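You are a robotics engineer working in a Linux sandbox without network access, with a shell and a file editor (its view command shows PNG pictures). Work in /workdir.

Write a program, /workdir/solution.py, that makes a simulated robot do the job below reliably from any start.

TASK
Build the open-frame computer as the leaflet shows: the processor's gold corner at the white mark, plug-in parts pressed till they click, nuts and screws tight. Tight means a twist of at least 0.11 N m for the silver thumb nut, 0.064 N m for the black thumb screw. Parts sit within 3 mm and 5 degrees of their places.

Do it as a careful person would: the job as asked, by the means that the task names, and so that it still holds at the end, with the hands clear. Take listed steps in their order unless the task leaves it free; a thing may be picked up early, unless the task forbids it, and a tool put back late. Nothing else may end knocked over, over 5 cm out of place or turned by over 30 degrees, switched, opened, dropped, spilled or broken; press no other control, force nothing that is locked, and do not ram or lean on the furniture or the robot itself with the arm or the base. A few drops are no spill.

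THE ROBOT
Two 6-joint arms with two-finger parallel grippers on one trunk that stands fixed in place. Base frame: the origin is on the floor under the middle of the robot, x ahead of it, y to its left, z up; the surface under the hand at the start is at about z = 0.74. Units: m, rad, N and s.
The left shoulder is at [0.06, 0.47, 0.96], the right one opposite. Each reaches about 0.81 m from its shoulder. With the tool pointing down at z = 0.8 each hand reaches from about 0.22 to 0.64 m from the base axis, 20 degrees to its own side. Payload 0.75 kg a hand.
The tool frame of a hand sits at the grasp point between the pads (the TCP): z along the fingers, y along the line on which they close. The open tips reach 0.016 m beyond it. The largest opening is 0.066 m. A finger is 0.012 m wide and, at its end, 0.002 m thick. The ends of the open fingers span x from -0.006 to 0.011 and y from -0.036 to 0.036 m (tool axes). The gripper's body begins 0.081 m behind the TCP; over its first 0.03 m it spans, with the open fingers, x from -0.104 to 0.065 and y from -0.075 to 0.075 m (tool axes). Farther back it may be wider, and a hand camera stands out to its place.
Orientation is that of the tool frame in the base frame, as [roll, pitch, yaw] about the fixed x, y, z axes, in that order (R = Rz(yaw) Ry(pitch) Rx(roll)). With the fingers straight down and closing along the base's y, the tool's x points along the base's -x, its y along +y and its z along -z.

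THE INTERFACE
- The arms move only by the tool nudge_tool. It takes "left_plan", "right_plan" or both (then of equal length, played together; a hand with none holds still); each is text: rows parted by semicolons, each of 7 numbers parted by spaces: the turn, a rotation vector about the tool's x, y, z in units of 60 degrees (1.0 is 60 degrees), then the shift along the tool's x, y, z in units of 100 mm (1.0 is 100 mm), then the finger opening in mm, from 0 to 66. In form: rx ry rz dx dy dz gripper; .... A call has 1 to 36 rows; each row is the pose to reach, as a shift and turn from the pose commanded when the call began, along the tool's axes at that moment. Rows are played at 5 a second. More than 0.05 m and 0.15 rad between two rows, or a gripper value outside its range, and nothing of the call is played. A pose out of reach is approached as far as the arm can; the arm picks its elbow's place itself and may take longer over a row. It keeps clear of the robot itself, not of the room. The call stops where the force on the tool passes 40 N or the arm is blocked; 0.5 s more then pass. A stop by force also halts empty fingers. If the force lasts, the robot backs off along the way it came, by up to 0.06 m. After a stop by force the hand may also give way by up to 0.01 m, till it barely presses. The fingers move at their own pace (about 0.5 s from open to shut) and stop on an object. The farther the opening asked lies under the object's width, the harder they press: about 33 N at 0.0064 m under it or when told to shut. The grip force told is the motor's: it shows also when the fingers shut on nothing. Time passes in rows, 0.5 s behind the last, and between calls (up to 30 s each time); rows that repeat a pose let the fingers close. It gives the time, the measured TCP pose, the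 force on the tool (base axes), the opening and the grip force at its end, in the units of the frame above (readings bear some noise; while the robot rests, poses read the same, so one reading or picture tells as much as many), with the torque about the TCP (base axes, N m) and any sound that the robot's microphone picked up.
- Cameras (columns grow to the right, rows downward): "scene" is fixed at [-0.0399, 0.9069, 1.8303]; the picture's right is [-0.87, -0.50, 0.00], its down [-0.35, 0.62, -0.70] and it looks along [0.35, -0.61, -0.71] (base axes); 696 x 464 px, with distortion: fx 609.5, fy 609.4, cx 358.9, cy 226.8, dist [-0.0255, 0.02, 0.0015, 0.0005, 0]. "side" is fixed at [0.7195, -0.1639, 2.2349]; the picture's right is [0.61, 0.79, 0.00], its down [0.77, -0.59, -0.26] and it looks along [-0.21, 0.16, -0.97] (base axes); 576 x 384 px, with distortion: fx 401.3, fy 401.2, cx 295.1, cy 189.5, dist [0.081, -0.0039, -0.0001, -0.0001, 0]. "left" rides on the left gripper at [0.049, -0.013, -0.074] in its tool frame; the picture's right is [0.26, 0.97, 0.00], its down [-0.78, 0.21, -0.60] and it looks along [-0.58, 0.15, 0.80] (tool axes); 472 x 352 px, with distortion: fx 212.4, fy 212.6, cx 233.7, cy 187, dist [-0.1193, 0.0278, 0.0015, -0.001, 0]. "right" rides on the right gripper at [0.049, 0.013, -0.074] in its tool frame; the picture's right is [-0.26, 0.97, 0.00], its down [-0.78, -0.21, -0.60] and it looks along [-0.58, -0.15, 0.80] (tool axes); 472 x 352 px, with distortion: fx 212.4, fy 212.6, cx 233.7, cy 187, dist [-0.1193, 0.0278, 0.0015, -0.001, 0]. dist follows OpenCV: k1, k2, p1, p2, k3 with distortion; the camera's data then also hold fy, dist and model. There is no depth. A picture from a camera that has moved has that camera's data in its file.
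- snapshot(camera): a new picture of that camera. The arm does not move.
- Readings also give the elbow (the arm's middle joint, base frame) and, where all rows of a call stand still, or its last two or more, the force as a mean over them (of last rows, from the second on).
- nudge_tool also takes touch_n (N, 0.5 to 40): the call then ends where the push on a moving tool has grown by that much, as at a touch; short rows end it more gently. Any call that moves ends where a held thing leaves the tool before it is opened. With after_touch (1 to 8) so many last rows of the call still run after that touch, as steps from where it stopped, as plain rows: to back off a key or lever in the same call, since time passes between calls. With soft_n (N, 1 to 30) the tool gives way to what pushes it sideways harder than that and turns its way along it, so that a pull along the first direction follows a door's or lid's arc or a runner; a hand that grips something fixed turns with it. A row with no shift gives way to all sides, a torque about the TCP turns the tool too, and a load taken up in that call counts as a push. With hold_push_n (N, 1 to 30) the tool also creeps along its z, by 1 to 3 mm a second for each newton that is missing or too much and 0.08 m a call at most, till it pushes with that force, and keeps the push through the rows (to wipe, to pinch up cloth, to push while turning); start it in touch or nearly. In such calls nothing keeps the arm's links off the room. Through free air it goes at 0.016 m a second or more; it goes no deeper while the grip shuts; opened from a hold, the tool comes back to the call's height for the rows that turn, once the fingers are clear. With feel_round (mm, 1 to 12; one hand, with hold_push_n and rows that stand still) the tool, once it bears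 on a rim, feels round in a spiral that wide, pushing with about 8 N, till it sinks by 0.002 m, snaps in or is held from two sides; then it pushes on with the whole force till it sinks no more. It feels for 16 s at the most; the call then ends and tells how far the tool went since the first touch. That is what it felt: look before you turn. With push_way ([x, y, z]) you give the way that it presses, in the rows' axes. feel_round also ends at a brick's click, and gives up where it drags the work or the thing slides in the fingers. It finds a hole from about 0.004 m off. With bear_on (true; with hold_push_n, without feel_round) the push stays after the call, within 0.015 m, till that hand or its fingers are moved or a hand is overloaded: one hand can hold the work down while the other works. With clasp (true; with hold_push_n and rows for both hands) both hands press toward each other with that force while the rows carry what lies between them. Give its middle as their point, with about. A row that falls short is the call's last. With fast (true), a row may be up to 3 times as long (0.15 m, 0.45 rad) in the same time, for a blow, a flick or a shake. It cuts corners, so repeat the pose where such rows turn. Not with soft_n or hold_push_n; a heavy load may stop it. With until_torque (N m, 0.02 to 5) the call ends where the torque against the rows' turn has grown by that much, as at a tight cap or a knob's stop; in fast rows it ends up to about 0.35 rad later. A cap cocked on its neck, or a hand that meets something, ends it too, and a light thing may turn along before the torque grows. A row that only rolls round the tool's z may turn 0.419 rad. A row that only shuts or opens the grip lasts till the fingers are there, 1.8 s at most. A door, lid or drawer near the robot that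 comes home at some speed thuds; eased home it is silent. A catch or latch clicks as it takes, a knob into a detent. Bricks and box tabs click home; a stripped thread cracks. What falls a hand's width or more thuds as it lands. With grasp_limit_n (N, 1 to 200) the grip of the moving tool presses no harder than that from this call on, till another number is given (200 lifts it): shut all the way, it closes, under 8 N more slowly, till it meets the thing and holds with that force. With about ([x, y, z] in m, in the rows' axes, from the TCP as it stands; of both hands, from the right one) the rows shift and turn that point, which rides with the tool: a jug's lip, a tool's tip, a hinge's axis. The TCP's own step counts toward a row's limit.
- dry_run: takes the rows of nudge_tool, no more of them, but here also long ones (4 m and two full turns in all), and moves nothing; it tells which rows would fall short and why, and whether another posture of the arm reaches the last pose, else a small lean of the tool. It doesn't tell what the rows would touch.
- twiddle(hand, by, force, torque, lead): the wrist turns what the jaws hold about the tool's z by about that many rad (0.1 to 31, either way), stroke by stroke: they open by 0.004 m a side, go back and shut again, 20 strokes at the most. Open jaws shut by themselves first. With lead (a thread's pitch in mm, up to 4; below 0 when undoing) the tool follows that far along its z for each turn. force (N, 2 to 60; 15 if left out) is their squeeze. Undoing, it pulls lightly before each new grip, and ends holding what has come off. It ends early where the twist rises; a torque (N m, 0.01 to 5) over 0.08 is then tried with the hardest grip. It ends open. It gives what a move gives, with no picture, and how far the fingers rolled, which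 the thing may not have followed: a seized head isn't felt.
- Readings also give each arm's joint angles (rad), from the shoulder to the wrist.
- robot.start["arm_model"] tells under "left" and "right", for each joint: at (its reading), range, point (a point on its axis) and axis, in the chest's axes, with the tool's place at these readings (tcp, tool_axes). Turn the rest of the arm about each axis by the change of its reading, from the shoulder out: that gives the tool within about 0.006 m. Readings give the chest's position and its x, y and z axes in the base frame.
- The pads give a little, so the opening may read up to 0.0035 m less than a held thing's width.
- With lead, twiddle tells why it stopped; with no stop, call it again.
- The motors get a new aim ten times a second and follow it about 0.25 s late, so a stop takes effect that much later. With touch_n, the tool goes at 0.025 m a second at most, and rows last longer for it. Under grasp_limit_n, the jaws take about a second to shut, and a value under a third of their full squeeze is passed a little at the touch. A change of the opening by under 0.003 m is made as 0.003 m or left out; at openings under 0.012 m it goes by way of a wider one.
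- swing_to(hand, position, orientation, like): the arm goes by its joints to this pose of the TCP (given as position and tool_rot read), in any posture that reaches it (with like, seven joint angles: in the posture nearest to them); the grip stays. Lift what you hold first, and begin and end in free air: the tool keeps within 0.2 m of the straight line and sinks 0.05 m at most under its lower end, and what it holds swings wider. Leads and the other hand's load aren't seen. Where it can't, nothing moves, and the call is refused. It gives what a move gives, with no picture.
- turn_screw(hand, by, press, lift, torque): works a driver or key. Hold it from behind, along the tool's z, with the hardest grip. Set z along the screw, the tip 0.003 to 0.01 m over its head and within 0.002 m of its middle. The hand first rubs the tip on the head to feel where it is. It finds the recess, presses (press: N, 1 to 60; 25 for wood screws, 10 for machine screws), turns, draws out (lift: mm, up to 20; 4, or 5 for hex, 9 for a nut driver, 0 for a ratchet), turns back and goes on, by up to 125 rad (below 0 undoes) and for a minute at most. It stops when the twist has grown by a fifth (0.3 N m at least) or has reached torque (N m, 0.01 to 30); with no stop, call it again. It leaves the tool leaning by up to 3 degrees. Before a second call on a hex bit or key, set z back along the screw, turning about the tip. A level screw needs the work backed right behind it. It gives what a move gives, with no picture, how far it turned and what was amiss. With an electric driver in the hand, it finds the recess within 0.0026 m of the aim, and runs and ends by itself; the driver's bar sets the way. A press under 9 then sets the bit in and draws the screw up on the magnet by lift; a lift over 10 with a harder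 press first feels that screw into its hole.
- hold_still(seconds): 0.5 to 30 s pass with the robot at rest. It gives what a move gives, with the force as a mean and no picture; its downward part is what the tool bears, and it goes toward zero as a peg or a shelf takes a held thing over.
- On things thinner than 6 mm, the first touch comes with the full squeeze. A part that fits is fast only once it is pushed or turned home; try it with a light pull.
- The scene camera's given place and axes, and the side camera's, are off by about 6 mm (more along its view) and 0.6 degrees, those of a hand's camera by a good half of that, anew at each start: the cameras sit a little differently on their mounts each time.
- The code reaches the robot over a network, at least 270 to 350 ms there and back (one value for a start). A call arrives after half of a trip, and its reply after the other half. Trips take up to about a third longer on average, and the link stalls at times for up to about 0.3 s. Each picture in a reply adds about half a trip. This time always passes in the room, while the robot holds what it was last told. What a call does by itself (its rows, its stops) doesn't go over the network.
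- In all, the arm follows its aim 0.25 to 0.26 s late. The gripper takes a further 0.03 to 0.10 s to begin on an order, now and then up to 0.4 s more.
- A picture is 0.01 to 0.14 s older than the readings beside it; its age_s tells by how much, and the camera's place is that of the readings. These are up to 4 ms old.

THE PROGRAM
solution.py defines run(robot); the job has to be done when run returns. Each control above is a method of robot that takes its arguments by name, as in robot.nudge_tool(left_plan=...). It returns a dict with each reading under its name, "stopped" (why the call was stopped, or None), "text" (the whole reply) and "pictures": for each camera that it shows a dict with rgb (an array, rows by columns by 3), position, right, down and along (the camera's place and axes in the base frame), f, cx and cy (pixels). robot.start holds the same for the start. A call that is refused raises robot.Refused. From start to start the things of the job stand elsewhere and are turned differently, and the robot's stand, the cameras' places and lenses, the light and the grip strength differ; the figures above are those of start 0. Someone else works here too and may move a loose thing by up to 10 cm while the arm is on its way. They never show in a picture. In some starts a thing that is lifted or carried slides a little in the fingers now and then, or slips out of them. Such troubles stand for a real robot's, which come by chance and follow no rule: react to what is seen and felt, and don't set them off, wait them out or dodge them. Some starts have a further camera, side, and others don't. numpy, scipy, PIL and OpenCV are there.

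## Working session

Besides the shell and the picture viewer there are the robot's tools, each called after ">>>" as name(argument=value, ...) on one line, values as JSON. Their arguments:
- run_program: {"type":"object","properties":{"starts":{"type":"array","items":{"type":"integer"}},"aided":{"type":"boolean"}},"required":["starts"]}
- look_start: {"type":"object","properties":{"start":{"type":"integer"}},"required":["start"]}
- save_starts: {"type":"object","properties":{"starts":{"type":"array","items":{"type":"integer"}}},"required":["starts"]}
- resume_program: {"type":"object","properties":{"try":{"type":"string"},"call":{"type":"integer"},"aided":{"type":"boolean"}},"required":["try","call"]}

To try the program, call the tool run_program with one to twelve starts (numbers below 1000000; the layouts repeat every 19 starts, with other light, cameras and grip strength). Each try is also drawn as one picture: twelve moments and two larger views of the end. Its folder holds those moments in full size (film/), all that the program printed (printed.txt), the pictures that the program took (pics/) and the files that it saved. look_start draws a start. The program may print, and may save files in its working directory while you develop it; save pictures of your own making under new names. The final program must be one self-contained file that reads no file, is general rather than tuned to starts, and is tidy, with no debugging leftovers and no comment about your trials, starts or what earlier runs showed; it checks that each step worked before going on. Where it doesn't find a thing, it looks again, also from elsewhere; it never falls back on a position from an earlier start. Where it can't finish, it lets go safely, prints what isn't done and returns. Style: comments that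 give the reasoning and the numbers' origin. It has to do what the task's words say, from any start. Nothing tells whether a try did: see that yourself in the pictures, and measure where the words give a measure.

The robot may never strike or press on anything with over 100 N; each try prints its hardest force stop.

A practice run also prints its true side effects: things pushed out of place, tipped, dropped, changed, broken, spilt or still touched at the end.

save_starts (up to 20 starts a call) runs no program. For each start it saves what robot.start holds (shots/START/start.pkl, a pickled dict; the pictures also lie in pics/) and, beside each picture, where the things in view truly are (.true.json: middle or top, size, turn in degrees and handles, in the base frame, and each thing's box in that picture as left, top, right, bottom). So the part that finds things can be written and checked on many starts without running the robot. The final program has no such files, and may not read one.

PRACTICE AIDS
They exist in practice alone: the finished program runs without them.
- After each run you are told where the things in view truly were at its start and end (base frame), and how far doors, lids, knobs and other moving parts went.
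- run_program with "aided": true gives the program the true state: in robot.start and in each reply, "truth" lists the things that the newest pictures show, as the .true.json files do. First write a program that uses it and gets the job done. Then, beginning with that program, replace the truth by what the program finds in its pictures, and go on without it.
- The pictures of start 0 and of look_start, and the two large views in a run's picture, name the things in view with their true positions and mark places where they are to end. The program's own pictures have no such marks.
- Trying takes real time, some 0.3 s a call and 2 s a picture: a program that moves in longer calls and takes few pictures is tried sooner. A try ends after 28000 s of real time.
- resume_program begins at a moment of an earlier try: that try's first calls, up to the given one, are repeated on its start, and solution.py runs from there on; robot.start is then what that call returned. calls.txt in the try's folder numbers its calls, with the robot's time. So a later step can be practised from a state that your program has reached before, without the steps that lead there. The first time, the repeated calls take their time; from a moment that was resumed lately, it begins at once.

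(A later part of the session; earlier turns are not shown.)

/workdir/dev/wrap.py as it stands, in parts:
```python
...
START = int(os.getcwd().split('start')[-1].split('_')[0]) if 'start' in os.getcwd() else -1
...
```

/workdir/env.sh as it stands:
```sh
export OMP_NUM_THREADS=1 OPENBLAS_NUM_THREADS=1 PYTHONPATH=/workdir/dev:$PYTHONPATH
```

```bash
cd /workdir; cat > dev/st.sh <<'E'
#!/bin/bash
# st.sh RUN START "step" [max lines]
awk -v s="STEP $3" 'index($0,s){f=1} f{print} f&&/ TOOK /{exit}' /workdir/runs/0$1_start$2/log.txt | grep -v "rolled\| off \|fits\| ring \|settle\|refit\|looked\|press " | cut -c1-${5:-175} | head -${4:-40}
E
chmod +x dev/st.sh; dev/st.sh 35 217 "heat shield" 16; echo; dev/st.sh 35 218 cooler 50; echo; dev/st.sh 35 224 cooler 40
```

```text
315 874 STEP heat shield
315 874 LEG heat shield left 1.75 True [-0.007 0.376 -0.927] [0.004 -0.382 -0.924] [0.404 -0.012 0.762] [0 -0.001 1] True 
317 878 confirm heat shield 0.242
317 878 TROUBLE heat shield the heat shield is not where it was
325 891 again 0.40/1.82 0.40/1.82
327 895 seek heat shield 1 0.525 0.492 0 [0.355 0.378 0.756] [0.983 -0.137 -0.123]
329 900 seek heat shield 2 0.463 0.448 1 [0.349 0.376 0.754] [-0.352 -0.057 0.934]
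331 907 seek heat shield 3 0.601 0.46 2 [0.346 0.376 0.749] [0.998 -0.007 -0.07]
331 907 TROUBLE heat shield no way to take the heat shield to its place
339 924 again 0.60/1.74 0.47/2.02
339 924 TROUBLE heat shield no way to take the heat shield to its place
347 940 again 0.59/1.77 0.47/2.10
347 940 TROUBLE heat shield no way to take the heat shield to its place
355 956 again 0.60/1.78 0.45/1.97
355 956 TROUBLE heat shield no way to take the heat shield to its place
363 972 again 0.57/1.74 0.46/2.15

483 1237 STEP cooler
483 1237 LEG cooler left 13.1 False [0.001 -0.885 -0.466] [0.278 0.881 -0.383] [0.563 0.453 0.789] [0 1 0] True 
486 1254 confirm cooler 0.0948
486 1254 TROUBLE cooler the cooler is not where it was
495 1271 again 0.53/1.70
495 1271 LEG cooler left 17 False [0.015 -0.923 -0.385] [0.088 0.862 -0.5] [0.605 0.419 0.789] [0 1 0] True 
497 1296 confirm cooler 0.21
497 1296 TROUBLE cooler the cooler is not where it was
506 1314 again 0.56/1.77
506 1314 LEG cooler left 17.4 False [0.146 0.203 -0.968] [0 0 -1] [0.351 0.539 0.862] [0 0 -1] False 
508 1331 confirm cooler 0.422
520 1352 shut 34.4 34 29.2
523 1356 swing 0.25@53 0.26@54 0.21@37 0.44@65 0.19@10 0.20@88
523 1356 lifted 34.4 [1.5 0 1.1 -0 64.7 -0]
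523 1356 LEG cooler left 15.8 False [-0.011 -0.003 -1] [0.573 0.699 -0.428] [0.622 0.491 0.862] [0 0 -1] True 
527 1387 swing 0.43@-1 0.37@-8 0.37@-7 0.44@-1 0.44@-1 0.44@-1
527 1387 tilt 1.33 [0.2 -2.3 28.2]
531 1392 swing 0.42@-0 0.42@-0 0.37@-6 0.42@-0 0.42@-0 0.42@-0
531 1392 tilt 0.573 [1.1 -1.5 13.2]
534 1398 swing 0.45@0 0.39@-6 0.38@-6 0.45@0 0.45@0 0.45@0
534 1398 tilt 0.419 [0.8 -1.4 2.6]
538 1406 confirm cooler 0.206
538 1406 LEG cooler left 12.1 False [0.306 -0.142 -0.941] [0.33 0.863 -0.383] [0.555 0.467 0.789] [0 1 0] True 
540 1416 confirm cooler 0.0264
540 1416 TROUBLE cooler the cooler is not where it was
548 1430 again -0.01/-0.41
550 1433 seek cooler 1 0.541 0.305 0 [0.636 0.463 0.802] [-0.001 0.046 -0.999]
552 1437 seek cooler 2 0.581 0.413 1 [0.636 0.463 0.801] [0.002 0.044 -0.999]
552 1437 LEG cooler left 12.3 False [0.118 -0.321 -0.94] [0.33 0.863 -0.383] [0.555 0.467 0.789] [0 1 0] True 
554 1446 confirm cooler 0.467
559 1456 shut 43.7 44 29.2
561 1457 lifted 43.7 [-0.092 -0.18 0.155 0.26 -0.095 0.336]
565 1471 swing 0.41@2 0.41@2 0.41@2 0.39@2 0.41@2 0.39@2
565 1471 tilt 2.21 [1.4 0.9 30.9]
569 1476 swing 0.35@-0 0.35@-0 0.07@-19 0.35@-0 0.35@-0 0.35@-0
569 1476 tilt 0.335 [-1.1 0.1 10]
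572 1482 swing 0.36@0 0.35@0 0.35@0 0.35@0 0.35@0 0.35@0
572 1482 tilt 0.357 [1.7 10.6 3.7]
576 1490 confirm cooler 0.407
576 1490 LEG cooler left 12.2 False [0.317 0.85 -0.42] [0.33 0.863 -0.383] [0.555 0.467 0.789] [0 1 0] True 
578 1494 confirm cooler 0.402
587 1508 shut 43.7 44 29
589 1510 lifted 43.7 [-2.9 0.2 -1.8 0.6 0.1 0.3]
593 1513 swing 0.42@0 0.42@0 0.42@0 0.45@0 0.42@0 0.09@-31
593 1513 tilt 0.677 [1.5 -1.8 33.2]
599 1521 swing 0.36@-0 0.37@-0 0.37@-0 0.08@-36 0.37@-0 0.36@-0
599 1521 tilt 0.319 [0.4 0.8 7]
602 1527 swing 0.34@-0 0.34@-0 0.34@-0 0.08@-36 0.34@-0 0.34@-0
602 1527 tilt 0.724 [1.8 3.5 3.5]
606 1534 confirm cooler 0.397

452 1168 STEP cooler
452 1168 LEG cooler left 20.4 False [0.217 -0.371 -0.903] [0 0 -1] [0.269 0.174 0.862] [0 0 -1] False 
454 1203 confirm cooler 0.455
463 1219 shut 34.2 34 32.6
466 1224 swing 0.63@-42 0.62@-41 0.32@-76 0.32@-72 0.63@-41 0.31@-72
466 1224 lifted 34.2 [-1.6 0 0.5 -0 -41.5 0]
466 1224 LEG cooler left 13 False [-0.02 0.002 -1] [0.142 0.647 -0.749] [0.466 0.537 0.862] [0 0 -1] True 
471 1242 swing 0.60@29 0.61@29 0.60@29 0.60@29 0.61@29 0.31@10
471 1242 tilt 29.3 [-1.8 1.6 21.6]
475 1250 swing 0.57@-0 0.57@-0 0.57@-0 0.57@-0 0.57@-0 0.57@-0
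475 1250 tilt 0.549 [1.9 -0.6 9.2]
478 1257 swing 0.60@0 0.60@0 0.60@0 0.60@0 0.36@-20 0.60@0
478 1257 tilt 0.129 [-1.3 1.2 -0.6]
482 1265 confirm cooler 0.571
482 1265 LEG cooler left 9.58 False [-0.372 0.083 -0.925] [-0.055 -0.922 -0.383] [0.264 -0.032 0.789] [0 -1 0] True 
484 1272 confirm cooler 0.5
490 1284 shut 43.7 44 32.8
492 1285 lifted 43.7 [0.3 -0 -2.6 -0.2 -0.2 -0]
497 1309 swing 0.46@0 0.46@0 0.28@7 0.46@0 0.46@-0 0.20@-17
497 1309 tilt 0.715 [-1.1 -3.4 31.9]
501 1316 swing 0.43@0 0.43@-0 0.43@0 0.42@0 0.42@0 0.20@-17
501 1316 tilt 0.553 [-1.2 -2.4 13.4]
504 1324 swing 0.43@0 0.43@0 0.43@0 0.43@0 0.17@-15 0.44@-0
504 1324 tilt 0.173 [1.2 -0.1 0.3]
508 1332 confirm cooler 0.139
513 1349 again 0.14/0.12
515 1353 seek cooler 1 0.173 0.165 0 [0.174 -0.157 0.808] [0.088 0.023 0.996]
517 1358 seek cooler 2 0.202 0.147 0 [0.174 -0.158 0.806] [0.078 0.062 0.995]
519 1364 seek cooler 3 0.253 0.136 1 [0.184 -0.105 0.79] [0.561 -0.041 0.827]
521 1372 seek cooler 4 0.541 0.119 0 [0.423 0.002 0.834] [0.22 -0.142 -0.965]
524 1386 seek cooler 5 0.129 0.0892 1 [0.208 -0.055 0.796] [0.816 0.056 0.575]
527 1400 seek cooler 6 0.175 0.133 1 [0.208 -0.048 0.794] [0.717 0.071 0.694]
529 1408 seek cooler 7 0.173 0.151 1 [0.175 -0.186 0.801] [0.292 -0.019 0.956]
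531 1417 seek cooler 8 0.0847 0.0553 2 [0.149 -0.122 0.808] [0.007 -0.375 0.927]
533 1427 seek cooler 9 0.117 0.115 1 [0.161 -0.191 0.807] [-0.046 -0.202 0.978]
535 1436 seek cooler 10 0.174 0.151 0 [0.476 0.073 0.842] [-0.311 0.033 -0.95]
539 1449 seek cooler 1 0.128 0.112 0 [0.587 0.651 0.8] [0.219 -0.031 0.975]
541 1454 seek cooler 2 0.131 0.0832 0 [0.614 0.714 0.807] [-0.15 0.065 -0.987]
543 1460 seek cooler 3 0.109 0.107 0 [0.593 0.653 0.803] [0.136 0.077 0.988]
545 1468 seek cooler 4 0.0727 0.0414 0 [0.574 0.249 0.834] [-0.272 -0.141 -0.952]
```

```bash
cd /workdir; dev/st.sh 35 226 cooler 34; grep -h " tint " runs/035*/log.txt | awk '{printf "%s%s%s ", $4,$5","$6, ""}'
```

```text
420 1101 STEP cooler
420 1101 LEG cooler left 15.3 False [0.077 -0.097 -0.992] [-0 -0 -1] [0.593 0.371 0.862] [0 0 -1] False 
422 1110 confirm cooler 0.427
429 1122 shut 34.3 34 33.2
432 1127 swing 0.44@54 0.15@83 0.44@54 0.44@54 0.44@54 0.19@38
432 1127 lifted 34.3 [-0.1 0 4.9 -0 53.8 -0]
432 1127 LEG cooler left 13.5 False [-0.008 0.007 -1] [0.467 0.658 -0.59] [0.593 0.371 0.862] [0 0 -1] True 
436 1140 swing 0.48@1 0.48@1 0.48@1 0.48@1 0.48@1 0.48@-0
436 1140 tilt 1.22 [1.9 1.4 29.1]
440 1146 swing 0.47@0 0.47@0 0.47@1 0.47@0 0.47@0 0.47@1
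440 1146 tilt 0.435 [0.3 2 10]
443 1153 swing 0.47@-0 0.47@-0 0.47@-0 0.48@-0 0.47@-0 0.48@-0
443 1153 tilt 0.34 [-0.7 0.6 -1.6]
447 1162 confirm cooler 0.493
447 1162 LEG cooler left 10 False [0.306 -0.236 -0.923] [0.468 0.797 -0.383] [0.533 0.234 0.789] [0 1 0] True 
450 1176 confirm cooler 0.454
455 1186 shut 43.7 44 33.2
457 1188 lifted 43.7 [0.676 0.091 0.538 0.352 -0.515 0.133]
461 1205 swing 0.46@1 0.47@1 0.47@1 0.47@1 0.47@1 0.47@1
461 1205 tilt 0.663 [0.2 -3.1 32.9]
465 1211 swing 0.42@0 0.42@0 0.42@0 0.42@0 0.42@0 0.42@0
465 1211 tilt 0.496 [0.9 -3.3 12.5]
468 1217 swing 0.43@1 0.43@1 0.44@1 0.43@1 0.43@1 0.11@-24
468 1217 tilt 0.714 [-0 -1.1 1.5]
473 1228 confirm cooler 0.523
473 1228 LEG cooler left 2.12 True [-0.165 -0.474 -0.865] [-0.005 -0.866 -0.5] [0.307 0.038 0.767] [0 -0 1] True 
473 1228 TROUBLE cooler no free way for the arm
484 1258 again 0.55/2.34
484 1258 LEG cooler left 2.25 True [-0.169 -0.483 -0.859] [-0.003 -0.866 -0.5] [0.307 0.038 0.767] [0 -0 1] True 
487 1271 confirm cooler 0.409
494 1285 shut 43.7 44 33.2
496 1287 lifted 43.7 [-1.8 -0.3 -3.3 -0.3 0 0.5]
501 1302 over [-3.2 0.7 33.1] [-0.184 0.202 -0.229] [-2.5 2.1 -4.7] 43.7
507 1314 hover [-0.2 0.9 7.3] [0.598 0.238 0.128] [5.4 -4.9 -7.6] 43.7
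[-00.115,0.121] [-00.045,0.038] [-00.002,0.029] [0-0.026,-0.04] [00.045,0.025] [-00.007,-0.045] [-0-0.021,-0.033] [00.009,-0.025] [-00.009,0.02] [0-0.03,-0.036] [-00.016,-0.021] [-0-0.024,-0.076] [-00.039,0.046] [-00.019,-0.005] [-00.057,0.045] [-00.035,0.002] [-00.019,0.054] [-00.06,0.076] [-00.037,0.027] [00.008,-0.003] [-00.096,0.126] [-0-0.047,-0.054] [-00.028,0.028] [-00.045,0.046] 
```

```bash
cd /workdir; . ./env.sh; wc -l src/*; cat src/k_build.py
```

```text
   295 src/a_geom.py
    16 src/b_mat.py
   233 src/c_parts.py
   356 src/d_vision.py
    61 src/e_filter.py
   201 src/f_arm.py
   135 src/g_bench.py
   211 src/h_moves.py
   232 src/i_find.py
   294 src/i_small.py
   438 src/j_hand.py
   408 src/k_build.py
    15 src/z_run.txt
  2895 total


# ----------------------------------------------------------------------------------------------
# Building the computer.
# ----------------------------------------------------------------------------------------------

# A part's seat on its base, and two heights above the seat (mm): where the part meets the rim of
# its place, and where it has surely got in. twist is what a thread is tightened to (N m).
Step = collections.namedtuple('Step', 'name seat entry inside clicks twist base', defaults=(False, 0, 'frame'))
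STEPS = [
    Step('processor', at(0, 0, 21.4), 2.6, 1.2),
    Step('socket frame', at(0, 0, 24.1), 13, 11),
    Step('nut 1', at(0, -44, 30.1), 6.6, 4.7, twist=0.115),
    Step('nut 2', at(0, 44, 30.1), 6.6, 4.7, twist=0.115),
    Step('heat shield', at(53, 0, 21.5), 3.2, 2.4, True),
    Step('memory 1', at(5, 92.2, 19.2), 5.6, 4.2, True),
    Step('memory 2', at(5, 118.2, 19.2), 5.6, 4.2, True),
    Step('cooler', at(0, 0, 26.4), 3.7, 2.8, True),
    Step('fan', at(-35, 0, 31), 32, 29, base='cooler'),
    Step('sound card', at(153, -39.8, 18.6), 7.2, 5.6, True),
    Step('graphics card', at(90, -8, 18.6), 7.2, 5.6, True),
    Step('screw 1', at(98, -116.6, 114.6), 10, 7, twist=0.07),
    Step('screw 2', at(160.5, -116.6, 114.6), 10, 7, twist=0.07),
    Step('disk', at(115, 166.1, 9), 20.4, 18.6, True)]


def leaning_hands(point, leans):
    """Poses of the hand with its tips on a point, at every yaw and leaning every way by these angles; and the angles."""
    options = [(lean, way, yaw) for lean in leans for way in (range(0, 360, 30) if lean else [0]) for yaw in range(0, 360, 15)]
    lean, way, yaw = np.array(options, float).T
    return pose(rz(way) @ ry(180 + lean) @ rz(way - yaw), point) @ pose(p=-TIP), lean


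class Builder(Handler):
    def seats(self, step):
        """The poses that count as seated, in the base's frame."""
        part = self.things[step.name].part
        return step.seat @ (pose(rz(np.arange(0, 360, 15))) if part.round else part.likes)

    def offset(self, step):
        """How far a part is from its seat: the shift (mm, along the base's axes) and the angle (degrees)."""
        thing = self.things[step.name]
        local = inv(self.things[step.base].T) @ thing.T
        d = min((change(seat, local) for seat in self.seats(step)), key=lambda d: norm(d[3:]))
        return d[:3] / MM, (angle_between(local[:3, 2], Z) if thing.part.round else norm(d[3:])) / DEG

    def report(self, word, step):
        arm = self.things[step.name].arm
        local = inv(self.things[step.base].T) @ self.things[step.name].T
        d = min((change(seat, local) for seat in self.seats(step)), key=lambda d: norm(d[3:]))
        self.note(word, d[:3] / MM, d[3:] / DEG, *((arm.force, arm.width * 1e3) if arm else ()))

    def sits(self, step):
        """Whether a part is in its place, or as far in as it gets before it is pressed or turned."""
        shift, angle = self.offset(step)
        if step.name == 'fan':  # Between its guides it can only be at their foot, and it is hard to see against the fins.
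            return norm(shift[:2]) < 6 and shift[2] < 10 and angle < 8
        height = step.inside + 1 + bool(step.twist) / 2 if step.clicks or step.twist else min(step.inside + 0.5, 2.5)
        return norm(shift[:2]) < 3 and shift[2] < height and angle < (15 if step.twist else 6)

    def build_in(self, step, seated):
        """From here on a part moves with its base. A nut or screw stands on its thread, which is 4.4 mm long."""
        thing, base = self.things[step.name], self.things[step.base]
        local = inv(base.T) @ thing.T
        seat = min(self.seats(step), key=lambda seat: norm(change(seat, local)[3:]))
        if seated:
            self.put_on(thing, base, seat, spread(0.7, 1))
        else:
            self.put_on(thing, base, moved(seat, Z * 4.4 * MM) if step.twist else local, spread(1, 1.5))

    def look_on(self, arms, step):
        things = [self.things[name] for name in (step.base, step.name) if name != 'frame']
        if things[-1].arm:
            self.loosen_grip(things[-1], 1.5)
        fits = [self.glance(arm, *things).fits[-1] for arm in arms]
        self.note('looked', [(fit.quality, fit.weight) for fit in fits])
        return max(fit.quality for fit in fits)

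    def feel_in(self, step, wanted):
        """Sets a part lightly on the rim of its place, and moves it round in growing rings until it sinks in."""
        thing = self.things[step.name]
        self.push(thing.arm, wanted(step.entry), [0, 0, 0, 1, 2, 3], thing.T[:3, 3], 1.5)
        self.report('down', step)
        drift, n = np.zeros(3), np.arange(16)
        for k in range(4):
            shift, _ = self.offset(step)
            if k and shift[2] < step.inside + 1 and norm(shift[:2]) < 1.5:
                break
            drift -= 0.5 * self.things[step.base].T[:3, :2] @ shift[:2] * MM
            ring = (spin(2, n * 0.55 + k) @ X) * (1.2 + 0.6 * k) * MM * np.minimum(1, np.minimum(n + 1, 15 - n) / 2)[:, None]
            self.push(thing.arm, moved(wanted(shift[2] - 0.5), drift + ring), [3] * len(n), thing.T[:3, 3], 1.5)
            self.report('ring', step)

    def press(self, arm, hand, point, most, since):
        """Presses harder step by step until a catch is heard to take, then eases off. The robot stops by itself at 40 N."""
        with contextlib.suppress(Stopped):
            for force in np.arange(6, 28, 3.5):
                self.push(arm, hand, force - np.array([2, 1, 0]), point)
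                self.note('press', force, (arm.hand - hand)[:3, 3] / MM, arm.force)
                if self.link.clicked(since) or norm(arm.force) > most or (arm.hand - hand)[2, 3] < -5 * MM:
                    break
            self.push(arm, arm.hand, np.linspace(force, 1, 4)[1:], point)

    def press_home(self, step, wanted, since):
        """Presses a held part till it clicks. One that sticks on the bevel beside its slot is rocked across the slot.

        The rocking grows slowly, so that the part creeps into the slot before it can slide off the rim.
        """
        thing = self.things[step.name]
        arm, n = thing.arm, np.arange(25)
        # A torque of more than some 0.3 N m would prise the fingers apart.
        across = unit(arm.hand[:3, 1] * [1, 1, 0]) * 0.3 / max((arm.tip - thing.T[:3, 3])[2], 27 * MM)
        for k, share in enumerate((0, 0.6, 0.85, 1, 1)):
            if share:
                sway = np.sin(n * np.pi / 4) * np.linspace(share - 0.3, share, len(n))
                with contextlib.suppress(Stopped):
                    self.push(arm, wanted(self.offset(step)[0][2] - 1), np.minimum(5 + 3 * n, 10), thing.T[:3, 3], aside=across * sway[:, None])
                self.report('rocked', step)
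            shift = self.offset(step)[0]
            astray = norm(shift[:2]) > 3.5
            self.press(arm, wanted(shift[2] - 3), thing.T[:3, 3], 0 if astray else 20 + 1.5 * k, since)
            if astray or self.link.clicked(since):
                return

    def insert(self, step, seat):
        """Puts the held part into its place, presses it home if it has a catch, and lets go."""
        thing, base = self.things[step.name], self.things[step.base]
        arm, things, since = thing.arm, [base, thing][step.base == 'frame':], len(self.link.catches)
        # The fan's top ends level with the cooler's, which leaves no room for a finger. It slides down the rest of its guides by itself.
        last = 16 if step.name == 'fan' else step.inside - 1 if step.twist else 0

        def wanted(height):
            # The fan slides down along the cooler's fins, so it comes toward them from the side.
            aside = -base.T[:3, 0] * max(height - step.entry - 4, 0) * 0.7 * (step.name == 'fan')
            return self.hand_for(arm, moved(base.T @ seat, (Z * height + aside) * MM))

        self.clear_for(arm, base.T[:3, 3], (base.T @ seat)[:3, 3])
        self.go(arm, arm.joints_for(wanted(step.entry + 27)))
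        arms = self.watch(arm, thing, (step.entry + 27) * MM)
        self.look_on(arms, step)
        self.report('over', step)
        # A part that is in but has not clicked is left to the fingertips only after more tries; a memory module might fall over.
        patience = 5 if thing.kind == 'memory' else int(step.clicks)
        for attempt in range(patience + 3):
            # The memory's slots have posts at their ends that stand 10 mm above the rim.
            hover = step.entry + (13 if thing.kind == 'memory' else 7)
            self.settle(arm, lambda: wanted(hover), things, 1.0 * MM, 3.5 * MM, 4)
            self.look_on(arms[:1], step)
            self.report('hover', step)
            if norm(self.offset(step)[0][:2]) > 1.8 or self.offset(step)[1] > 2:
                self.settle(arm, lambda: wanted(hover), things, 1.0 * MM, 3.5 * MM, 3)
            self.feel_in(step, wanted)
            self.look_on(arms, step)
            self.report('seen', step)
            shift, angle = self.offset(step)
            if shift[2] < -4 and step.clicks and not self.link.clicked(since):  # Nothing gets that deep without a click.
                self.slide(arm, wanted(step.entry + 27))
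                raise Trouble(f'the {thing.kind} has gone down beside its place')
            if shift[2] > step.entry + 1 + 2 * step.clicks or norm(shift[:2]) > 3 or angle > 7:
                continue
            heights = np.r_[np.arange(shift[2], last, -2), min(last, shift[2])]
            self.push(arm, np.array([wanted(height) for height in heights]), [3 * (last < 10)] * len(heights), thing.T[:3, 3], 1.5)
            self.report('slid', step)
            if step.clicks:
                self.press_home(step, wanted, since)
            if self.link.clicked(since):
                break
            self.look_on(arms, step)
            self.report('home?', step)
            shift = self.offset(step)[0]
            enough = step.inside + 1 + attempt / 4 if step.twist else max(last + 3, min(step.inside, 3))
            if shift[2] < enough and norm(shift[:2]) < 3 + last / 5 and attempt >= patience:
                self.push(arm, arm.hand, [2 * (last < 10), 1 * (last < 10)], thing.T[:3, 3])
                break
        else:
            self.slide(arm, wanted(step.entry + 27))
            raise Trouble(f'the {thing.kind} does not go in')
        self.release(arm)
        self.belief.loosen(self.things['frame'].estimate, pushed(0.5))
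        if not self.link.clicked(since):
            thing.estimate.value = moved(thing.T, -Z * (self.offset(step)[0][2] - 2) * MM * (step.name == 'fan'))
            self.belief.loosen(thing.estimate, spread(np.array([0.7, 0.7, 0.5 + last / 4]), 1))
            self.look_on(arms, step)
            self.report('let go', step)
            if not self.sits(step):
                raise Trouble(f'the {thing.kind} does not sit in its place')
        self.build_in(step, self.link.clicked(since) or not (step.clicks or step.twist))

    def press_top(self, step):
        """Presses a part home with the shut fingertips."""
        thing = self.things[step.name]
        hands, lean = leaning_hands(apply(thing.T, np.r_[thing.part.centre[:2], thing.part.shape.high[:, 2].max()]), (0, 10, 20, 30))
        # The tips are longest along the tool's x, so that goes across a narrow top.
        long_side = (self.things[step.base].T @ step.seat)[:3, np.argmax(np.ptp(thing.part.shape.outline, axis=0)[:2])]
        arm, k = self.best_hand(hands, (lean / 20) ** 2 + 2 * np.abs(hands[:, :3, 0] @ long_side), 4 * MM, [thing])
        local = inv(thing.T) @ hands[k]
        self.clear_for(arm, thing.T[:3, 3])
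        self.go(arm, arm.joints_for(moved(thing.T @ local, Z * 35 * MM)), 35 * MM)
        self.look_on([arm], step)
        self.report('to press', step)
        if not self.sits(step):
            self.put(thing, thing.T, spread(2, 2), thing.J)
            raise Trouble(f'the {thing.kind} does not sit in its place')
        arm.opening = 3 * MM
        self.settle(arm, lambda: moved(thing.T @ local, Z * 9 * MM), [], 1.2 * MM, 4 * MM)
        since = len(self.link.catches)
        self.push(arm, thing.T @ local, [0, 0, 1, 2, 3], arm.tip)
        self.press(arm, moved(thing.T @ local, Z * ((arm.hand - thing.T @ local)[2, 3] - 3 * MM)), arm.tip, 28, since)
        self.slide(arm, moved(arm.hand, Z * 35 * MM))
        self.belief.loosen(self.things['frame'].estimate, pushed(0.5))
        self.belief.loosen(thing.estimate, spread(np.array([0.5, 0.5, 2]), 1))

    def latch(self, step, since):
        """Presses a part till it clicks. If twice is not enough, it is taken out and put in anew."""
        thing = self.things[step.name]
        for attempt in range(6):
            if self.link.clicked(since):
                return self.build_in(step, True)
            if attempt == 2:
                self.put(thing, thing.T, spread(1, 1), thing.J)
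                self.bring(step, True)
            elif attempt < 5:
                self.press_top(step)
        raise Trouble(f'the {thing.kind} does not click')

    def tighten(self, step):
        """Turns a nut or screw down by strokes of nearly a full turn of the wrist; its thread takes some six turns.

        The pads roll off a head that stands still for 0.6 rad. So a long stroke ends at the first sign
        of a twist, and the full twist is then given by slow, short strokes, each from a fresh grip.
        """
        thing = self.things[step.name]
        width, tips = thing.part.grips[0].width, Z * (thing.part.shape.high[:, 2].max() - 8 * MM)
        wide, shut = width + 12 * MM, 0 if thing.kind == 'nut' else width - 8 * MM
        hands, lean = leaning_hands(apply(thing.T, tips), (0, 3, 6, 9, 12, 15, 18))
        arm, k = self.best_hand(hands, lean / 2, wide - 2 * MM, [thing])
        self.park(self.other(arm))
        self.approach(arm, thing, inv(thing.T) @ hands[k], wide)
        self.note('twist', arm.side, arm.hand[:3, 2], (arm.tip - apply(thing.T, tips)) * 1e3, arm.q)

        def stroke(start, angle, pace, twist, press=False):
            """Whether the twist was reached."""
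            arm.hover()
            arm.roll(start - arm.q[5], wide)
            self.note('off', (apply(thing.T, tips) - arm.tip) * 1e3)
            if norm(apply(thing.T, tips) - arm.tip) > 3 * MM:
                self.settle(arm, lambda: moved(arm.hand, apply(thing.T, tips) - arm.tip), [], 1.5 * MM, 2.2 * MM)
            self.fingers_to(arm, shut, 1)
            if not -2.6 * MM < arm.width - width < 3 * MM:
                self.put(thing, thing.T, spread(2, 5), thing.J)
                raise Trouble(f'the {thing.kind} is not on its thread')
            if press:
                self.push(arm, arm.hand, [2, 4], arm.tip)
            with contextlib.suppress(Stopped):
                arm.roll(angle, shut, pace, until_torque=twist)
            self.note('rolled', arm.q[5] - start, arm.width * 1e3, arm.reply[arm.side + '_grasp_force'], arm.reply[arm.side + '_wrist_torque'], arm.reply[arm.side + '_contact_force'])
            sunk = min((arm.q[5] - start) / (2 * np.pi) * 0.7 * MM, (thing.estimate.value - step.seat)[2, 3])
            thing.estimate.value = moved(thing.estimate.value, -Z * sunk)
            return 'torque' in str(arm.reply['stopped'])

        low, high = arm.LOW[5] + 0.05, arm.HIGH[5] - 0.05
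        for count in range(13):
            stroke(low, high - low, 0.2, 0.04, count in (0, 1, 8, 9))
            start = np.clip(arm.q[5], low, high - 0.9)
            if arm.reply['stopped'] and any(stroke(start, 0.5, 0.03, step.twist) for _ in range(3)):
                # A little more, for a margin: the pads slip before they can harm the thread.
                with contextlib.suppress(Stopped):
                    arm.roll(0.15, shut, 0.03)
                self.note('tight', arm.width * 1e3, arm.reply[arm.side + '_wrist_torque'])
                break
        else:
            self.put(thing, thing.T, spread(2, 5), thing.J)
            raise Trouble(f'the {thing.kind} does not get tight')
        arm.hover()
        self.release(arm)
        self.belief.loosen(self.things['frame'].estimate, pushed(1))
        self.build_in(step, True)

    def find_again(self, step):
        """A part that was lost sight of is mostly where it last was, or has dropped into its place."""
        thing = self.things[step.name]
        if thing.centre[2] > TABLE:
            poses, seat = [thing.T], self.things[step.base].T @ step.seat
            if norm(thing.centre - apply(seat, thing.part.centre)) < 0.06:
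                poses += [moved(seat, Z * height * MM) for height in (0, step.inside)]
            if thing.name in HOLDERS and norm(thing.centre - apply(self.in_holder(thing)[0], thing.part.centre)) < 0.06:
                poses.append(self.in_holder(thing)[0])
            if thing.part.round and len(poses) == 1:
                return self.find(thing)
            thing.found, views = True, []
            for _ in range(2):
                views.append(self.look(thing.centre, min(0.115 + 1.5 * thing.part.shape.radius, 0.27), (60, 45, 75), earlier=views, skip=thing))
            thing.found = False
            evidence = self.evidence(views)
            guesses = [self.weigh(thing, evidence, T, spread(2 + 0.03 * thing.part.shape.radius / MM, 4), lying=T is poses[0]) for T in poses]
            self.note('again', *[f'{g.merit:.2f}/{g.colour:.2f}' for g in guesses])
            for guess in sorted(guesses, key=lambda guess: -guess.merit):
                if guess.colour > 0.3 and self.adopt(thing, guess, 0.4):
                    return
        self.find(thing)

    def bring(self, step, anew=False):
        """Takes a part to its place, by way of other grips if need be. With anew it is first taken out of that place."""
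        thing, base = self.things[step.name], self.things[step.base]
        lift = Z * step.inside * MM * bool(step.twist or step.name == 'fan')
        for _ in range(8):
            if not thing.arm:
                self.check_trays()
            if not thing.found:
                self.find_again(step)
            if step.name == 'processor' and not thing.arm:
                self.find_gold(thing)
            if not (thing.arm or anew) and self.sits(step):
                return self.build_in(step, not (step.clicks or step.twist))
            leg = self.plan(thing, moved(base.T @ self.seats(step), lift))
            self.note('LEG', step.name, leg.arm.side, leg.cost, leg.last, (thing.T @ leg.grip.hand)[:3, 2], (leg.goal @ leg.grip.carried)[:3, 2],
                      leg.goal[:3, 3], leg.goal[2, :3], leg.grip.hand is leg.grip.carried, 'SHOVE' * bool(leg.grip.shove.any()))
            seat = inv(base.T) @ moved(leg.goal, -lift)
            if leg.grip.shove.any():
                self.shove(thing, leg)
                continue
            if not thing.arm:
                self.pick(thing, leg)
                if norm(change(inv(leg.grip.carried), thing.estimate.value)[3:]) > 10 * DEG:
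                    continue
            if leg.last:
                return self.insert(step, seat)
            self.set_down(thing, leg)
        raise Trouble(f'the {thing.kind} could not be turned the right way up')

    def recover(self, thing):
        """After a mishap: takes the hands away from what they touch, and doubts what may have moved."""
        for arm in self.arms:
            with contextlib.suppress(Trouble):
                arm.hover()
            close = self.path_rooms(arm, arm.q[None]).min() < 12 * MM
            if arm.held and not arm.holds():
                self.detach(arm)
            with contextlib.suppress(Trouble):
                if close and not arm.held:
                    self.release(arm)
            with contextlib.suppress(Trouble):
                if close or arm.held:
                    self.rise(arm)
                if self.path_rooms(arm, arm.q[None]).min() > 12 * MM:
                    arm.play(arm.wobbling([arm.ik(arm.command)], 1.6))
                    arm.resync()
        if thing.arm:
            self.find_swing(thing, inv(thing.estimate.value), np.arange(-36, 37, 6), [thing.arm])
        frame = self.things['frame']
        if norm((thing.centre - frame.centre)[:2]) < 0.25:
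            self.belief.loosen(frame.estimate, pushed(2))
            with contextlib.suppress(Trouble):
                self.look(frame.centre, 0.3, (70, 55))
        thing.found = bool(thing.arm or thing.base)

    def install(self, step):
        thing, since = self.things[step.name], len(self.link.catches)
        thing.found &= not thing.part.round  # So far a nut or screw is only known roughly.
        for attempt in range(7):
            try:
                if not thing.base:
                    self.bring(step, step.clicks and attempt % 2 and not self.link.clicked(since))
                if step.name == 'processor':
                    self.find_gold(thing)
                    if not self.sits(step):
                        self.put(thing, thing.T, spread(1, 1), thing.J)
                        raise Trouble('its gold corner is not at the mark')
                if step.twist:
                    self.tighten(step)
                if step.clicks:
                    self.latch(step, since)
                return
            except Trouble as trouble:
                print(f'{step.name}: {trouble}; trying again')
                self.note('TROUBLE', step.name, trouble)
                self.recover(thing)
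        raise Trouble(f'the {thing.kind} could not be fitted')

    def check_catches(self):
        """If a catch was heard to let go, all the plug-in parts are pressed again until it has taken."""
        steps = [step for step in STEPS if step.clicks]
        for step in steps[::-1]:
            if sum(self.link.catches) < len(steps):
                with contextlib.suppress(Trouble):
                    self.press_top(step)
        if sum(self.link.catches) < len(steps):
            raise Trouble('a plug-in part has come loose again')

    def let_go(self, arm):
        """Puts what a hand holds back into its holder or on a free spot; failing that, on whatever is under it."""
        thing = arm.held
        try:
            goals = self.spots(thing)[:20] if thing.part.stands else self.in_holder(thing)[0][None]
            self.set_down(thing, self.plan(thing, goals))
        except Trouble:
            if arm.held:
                with contextlib.suppress(Trouble):
                    arm.play(arm.ik(moved(arm.command, -Z * np.arange(1, 36)[:, None] * 8 * MM)), touch_n=8)
                self.release(arm)

    def finish(self):
        for arm in self.arms:
            with contextlib.suppress(Trouble):
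                if arm.held:
                    self.let_go(arm)
            with contextlib.suppress(Trouble):
                self.park(arm)
```

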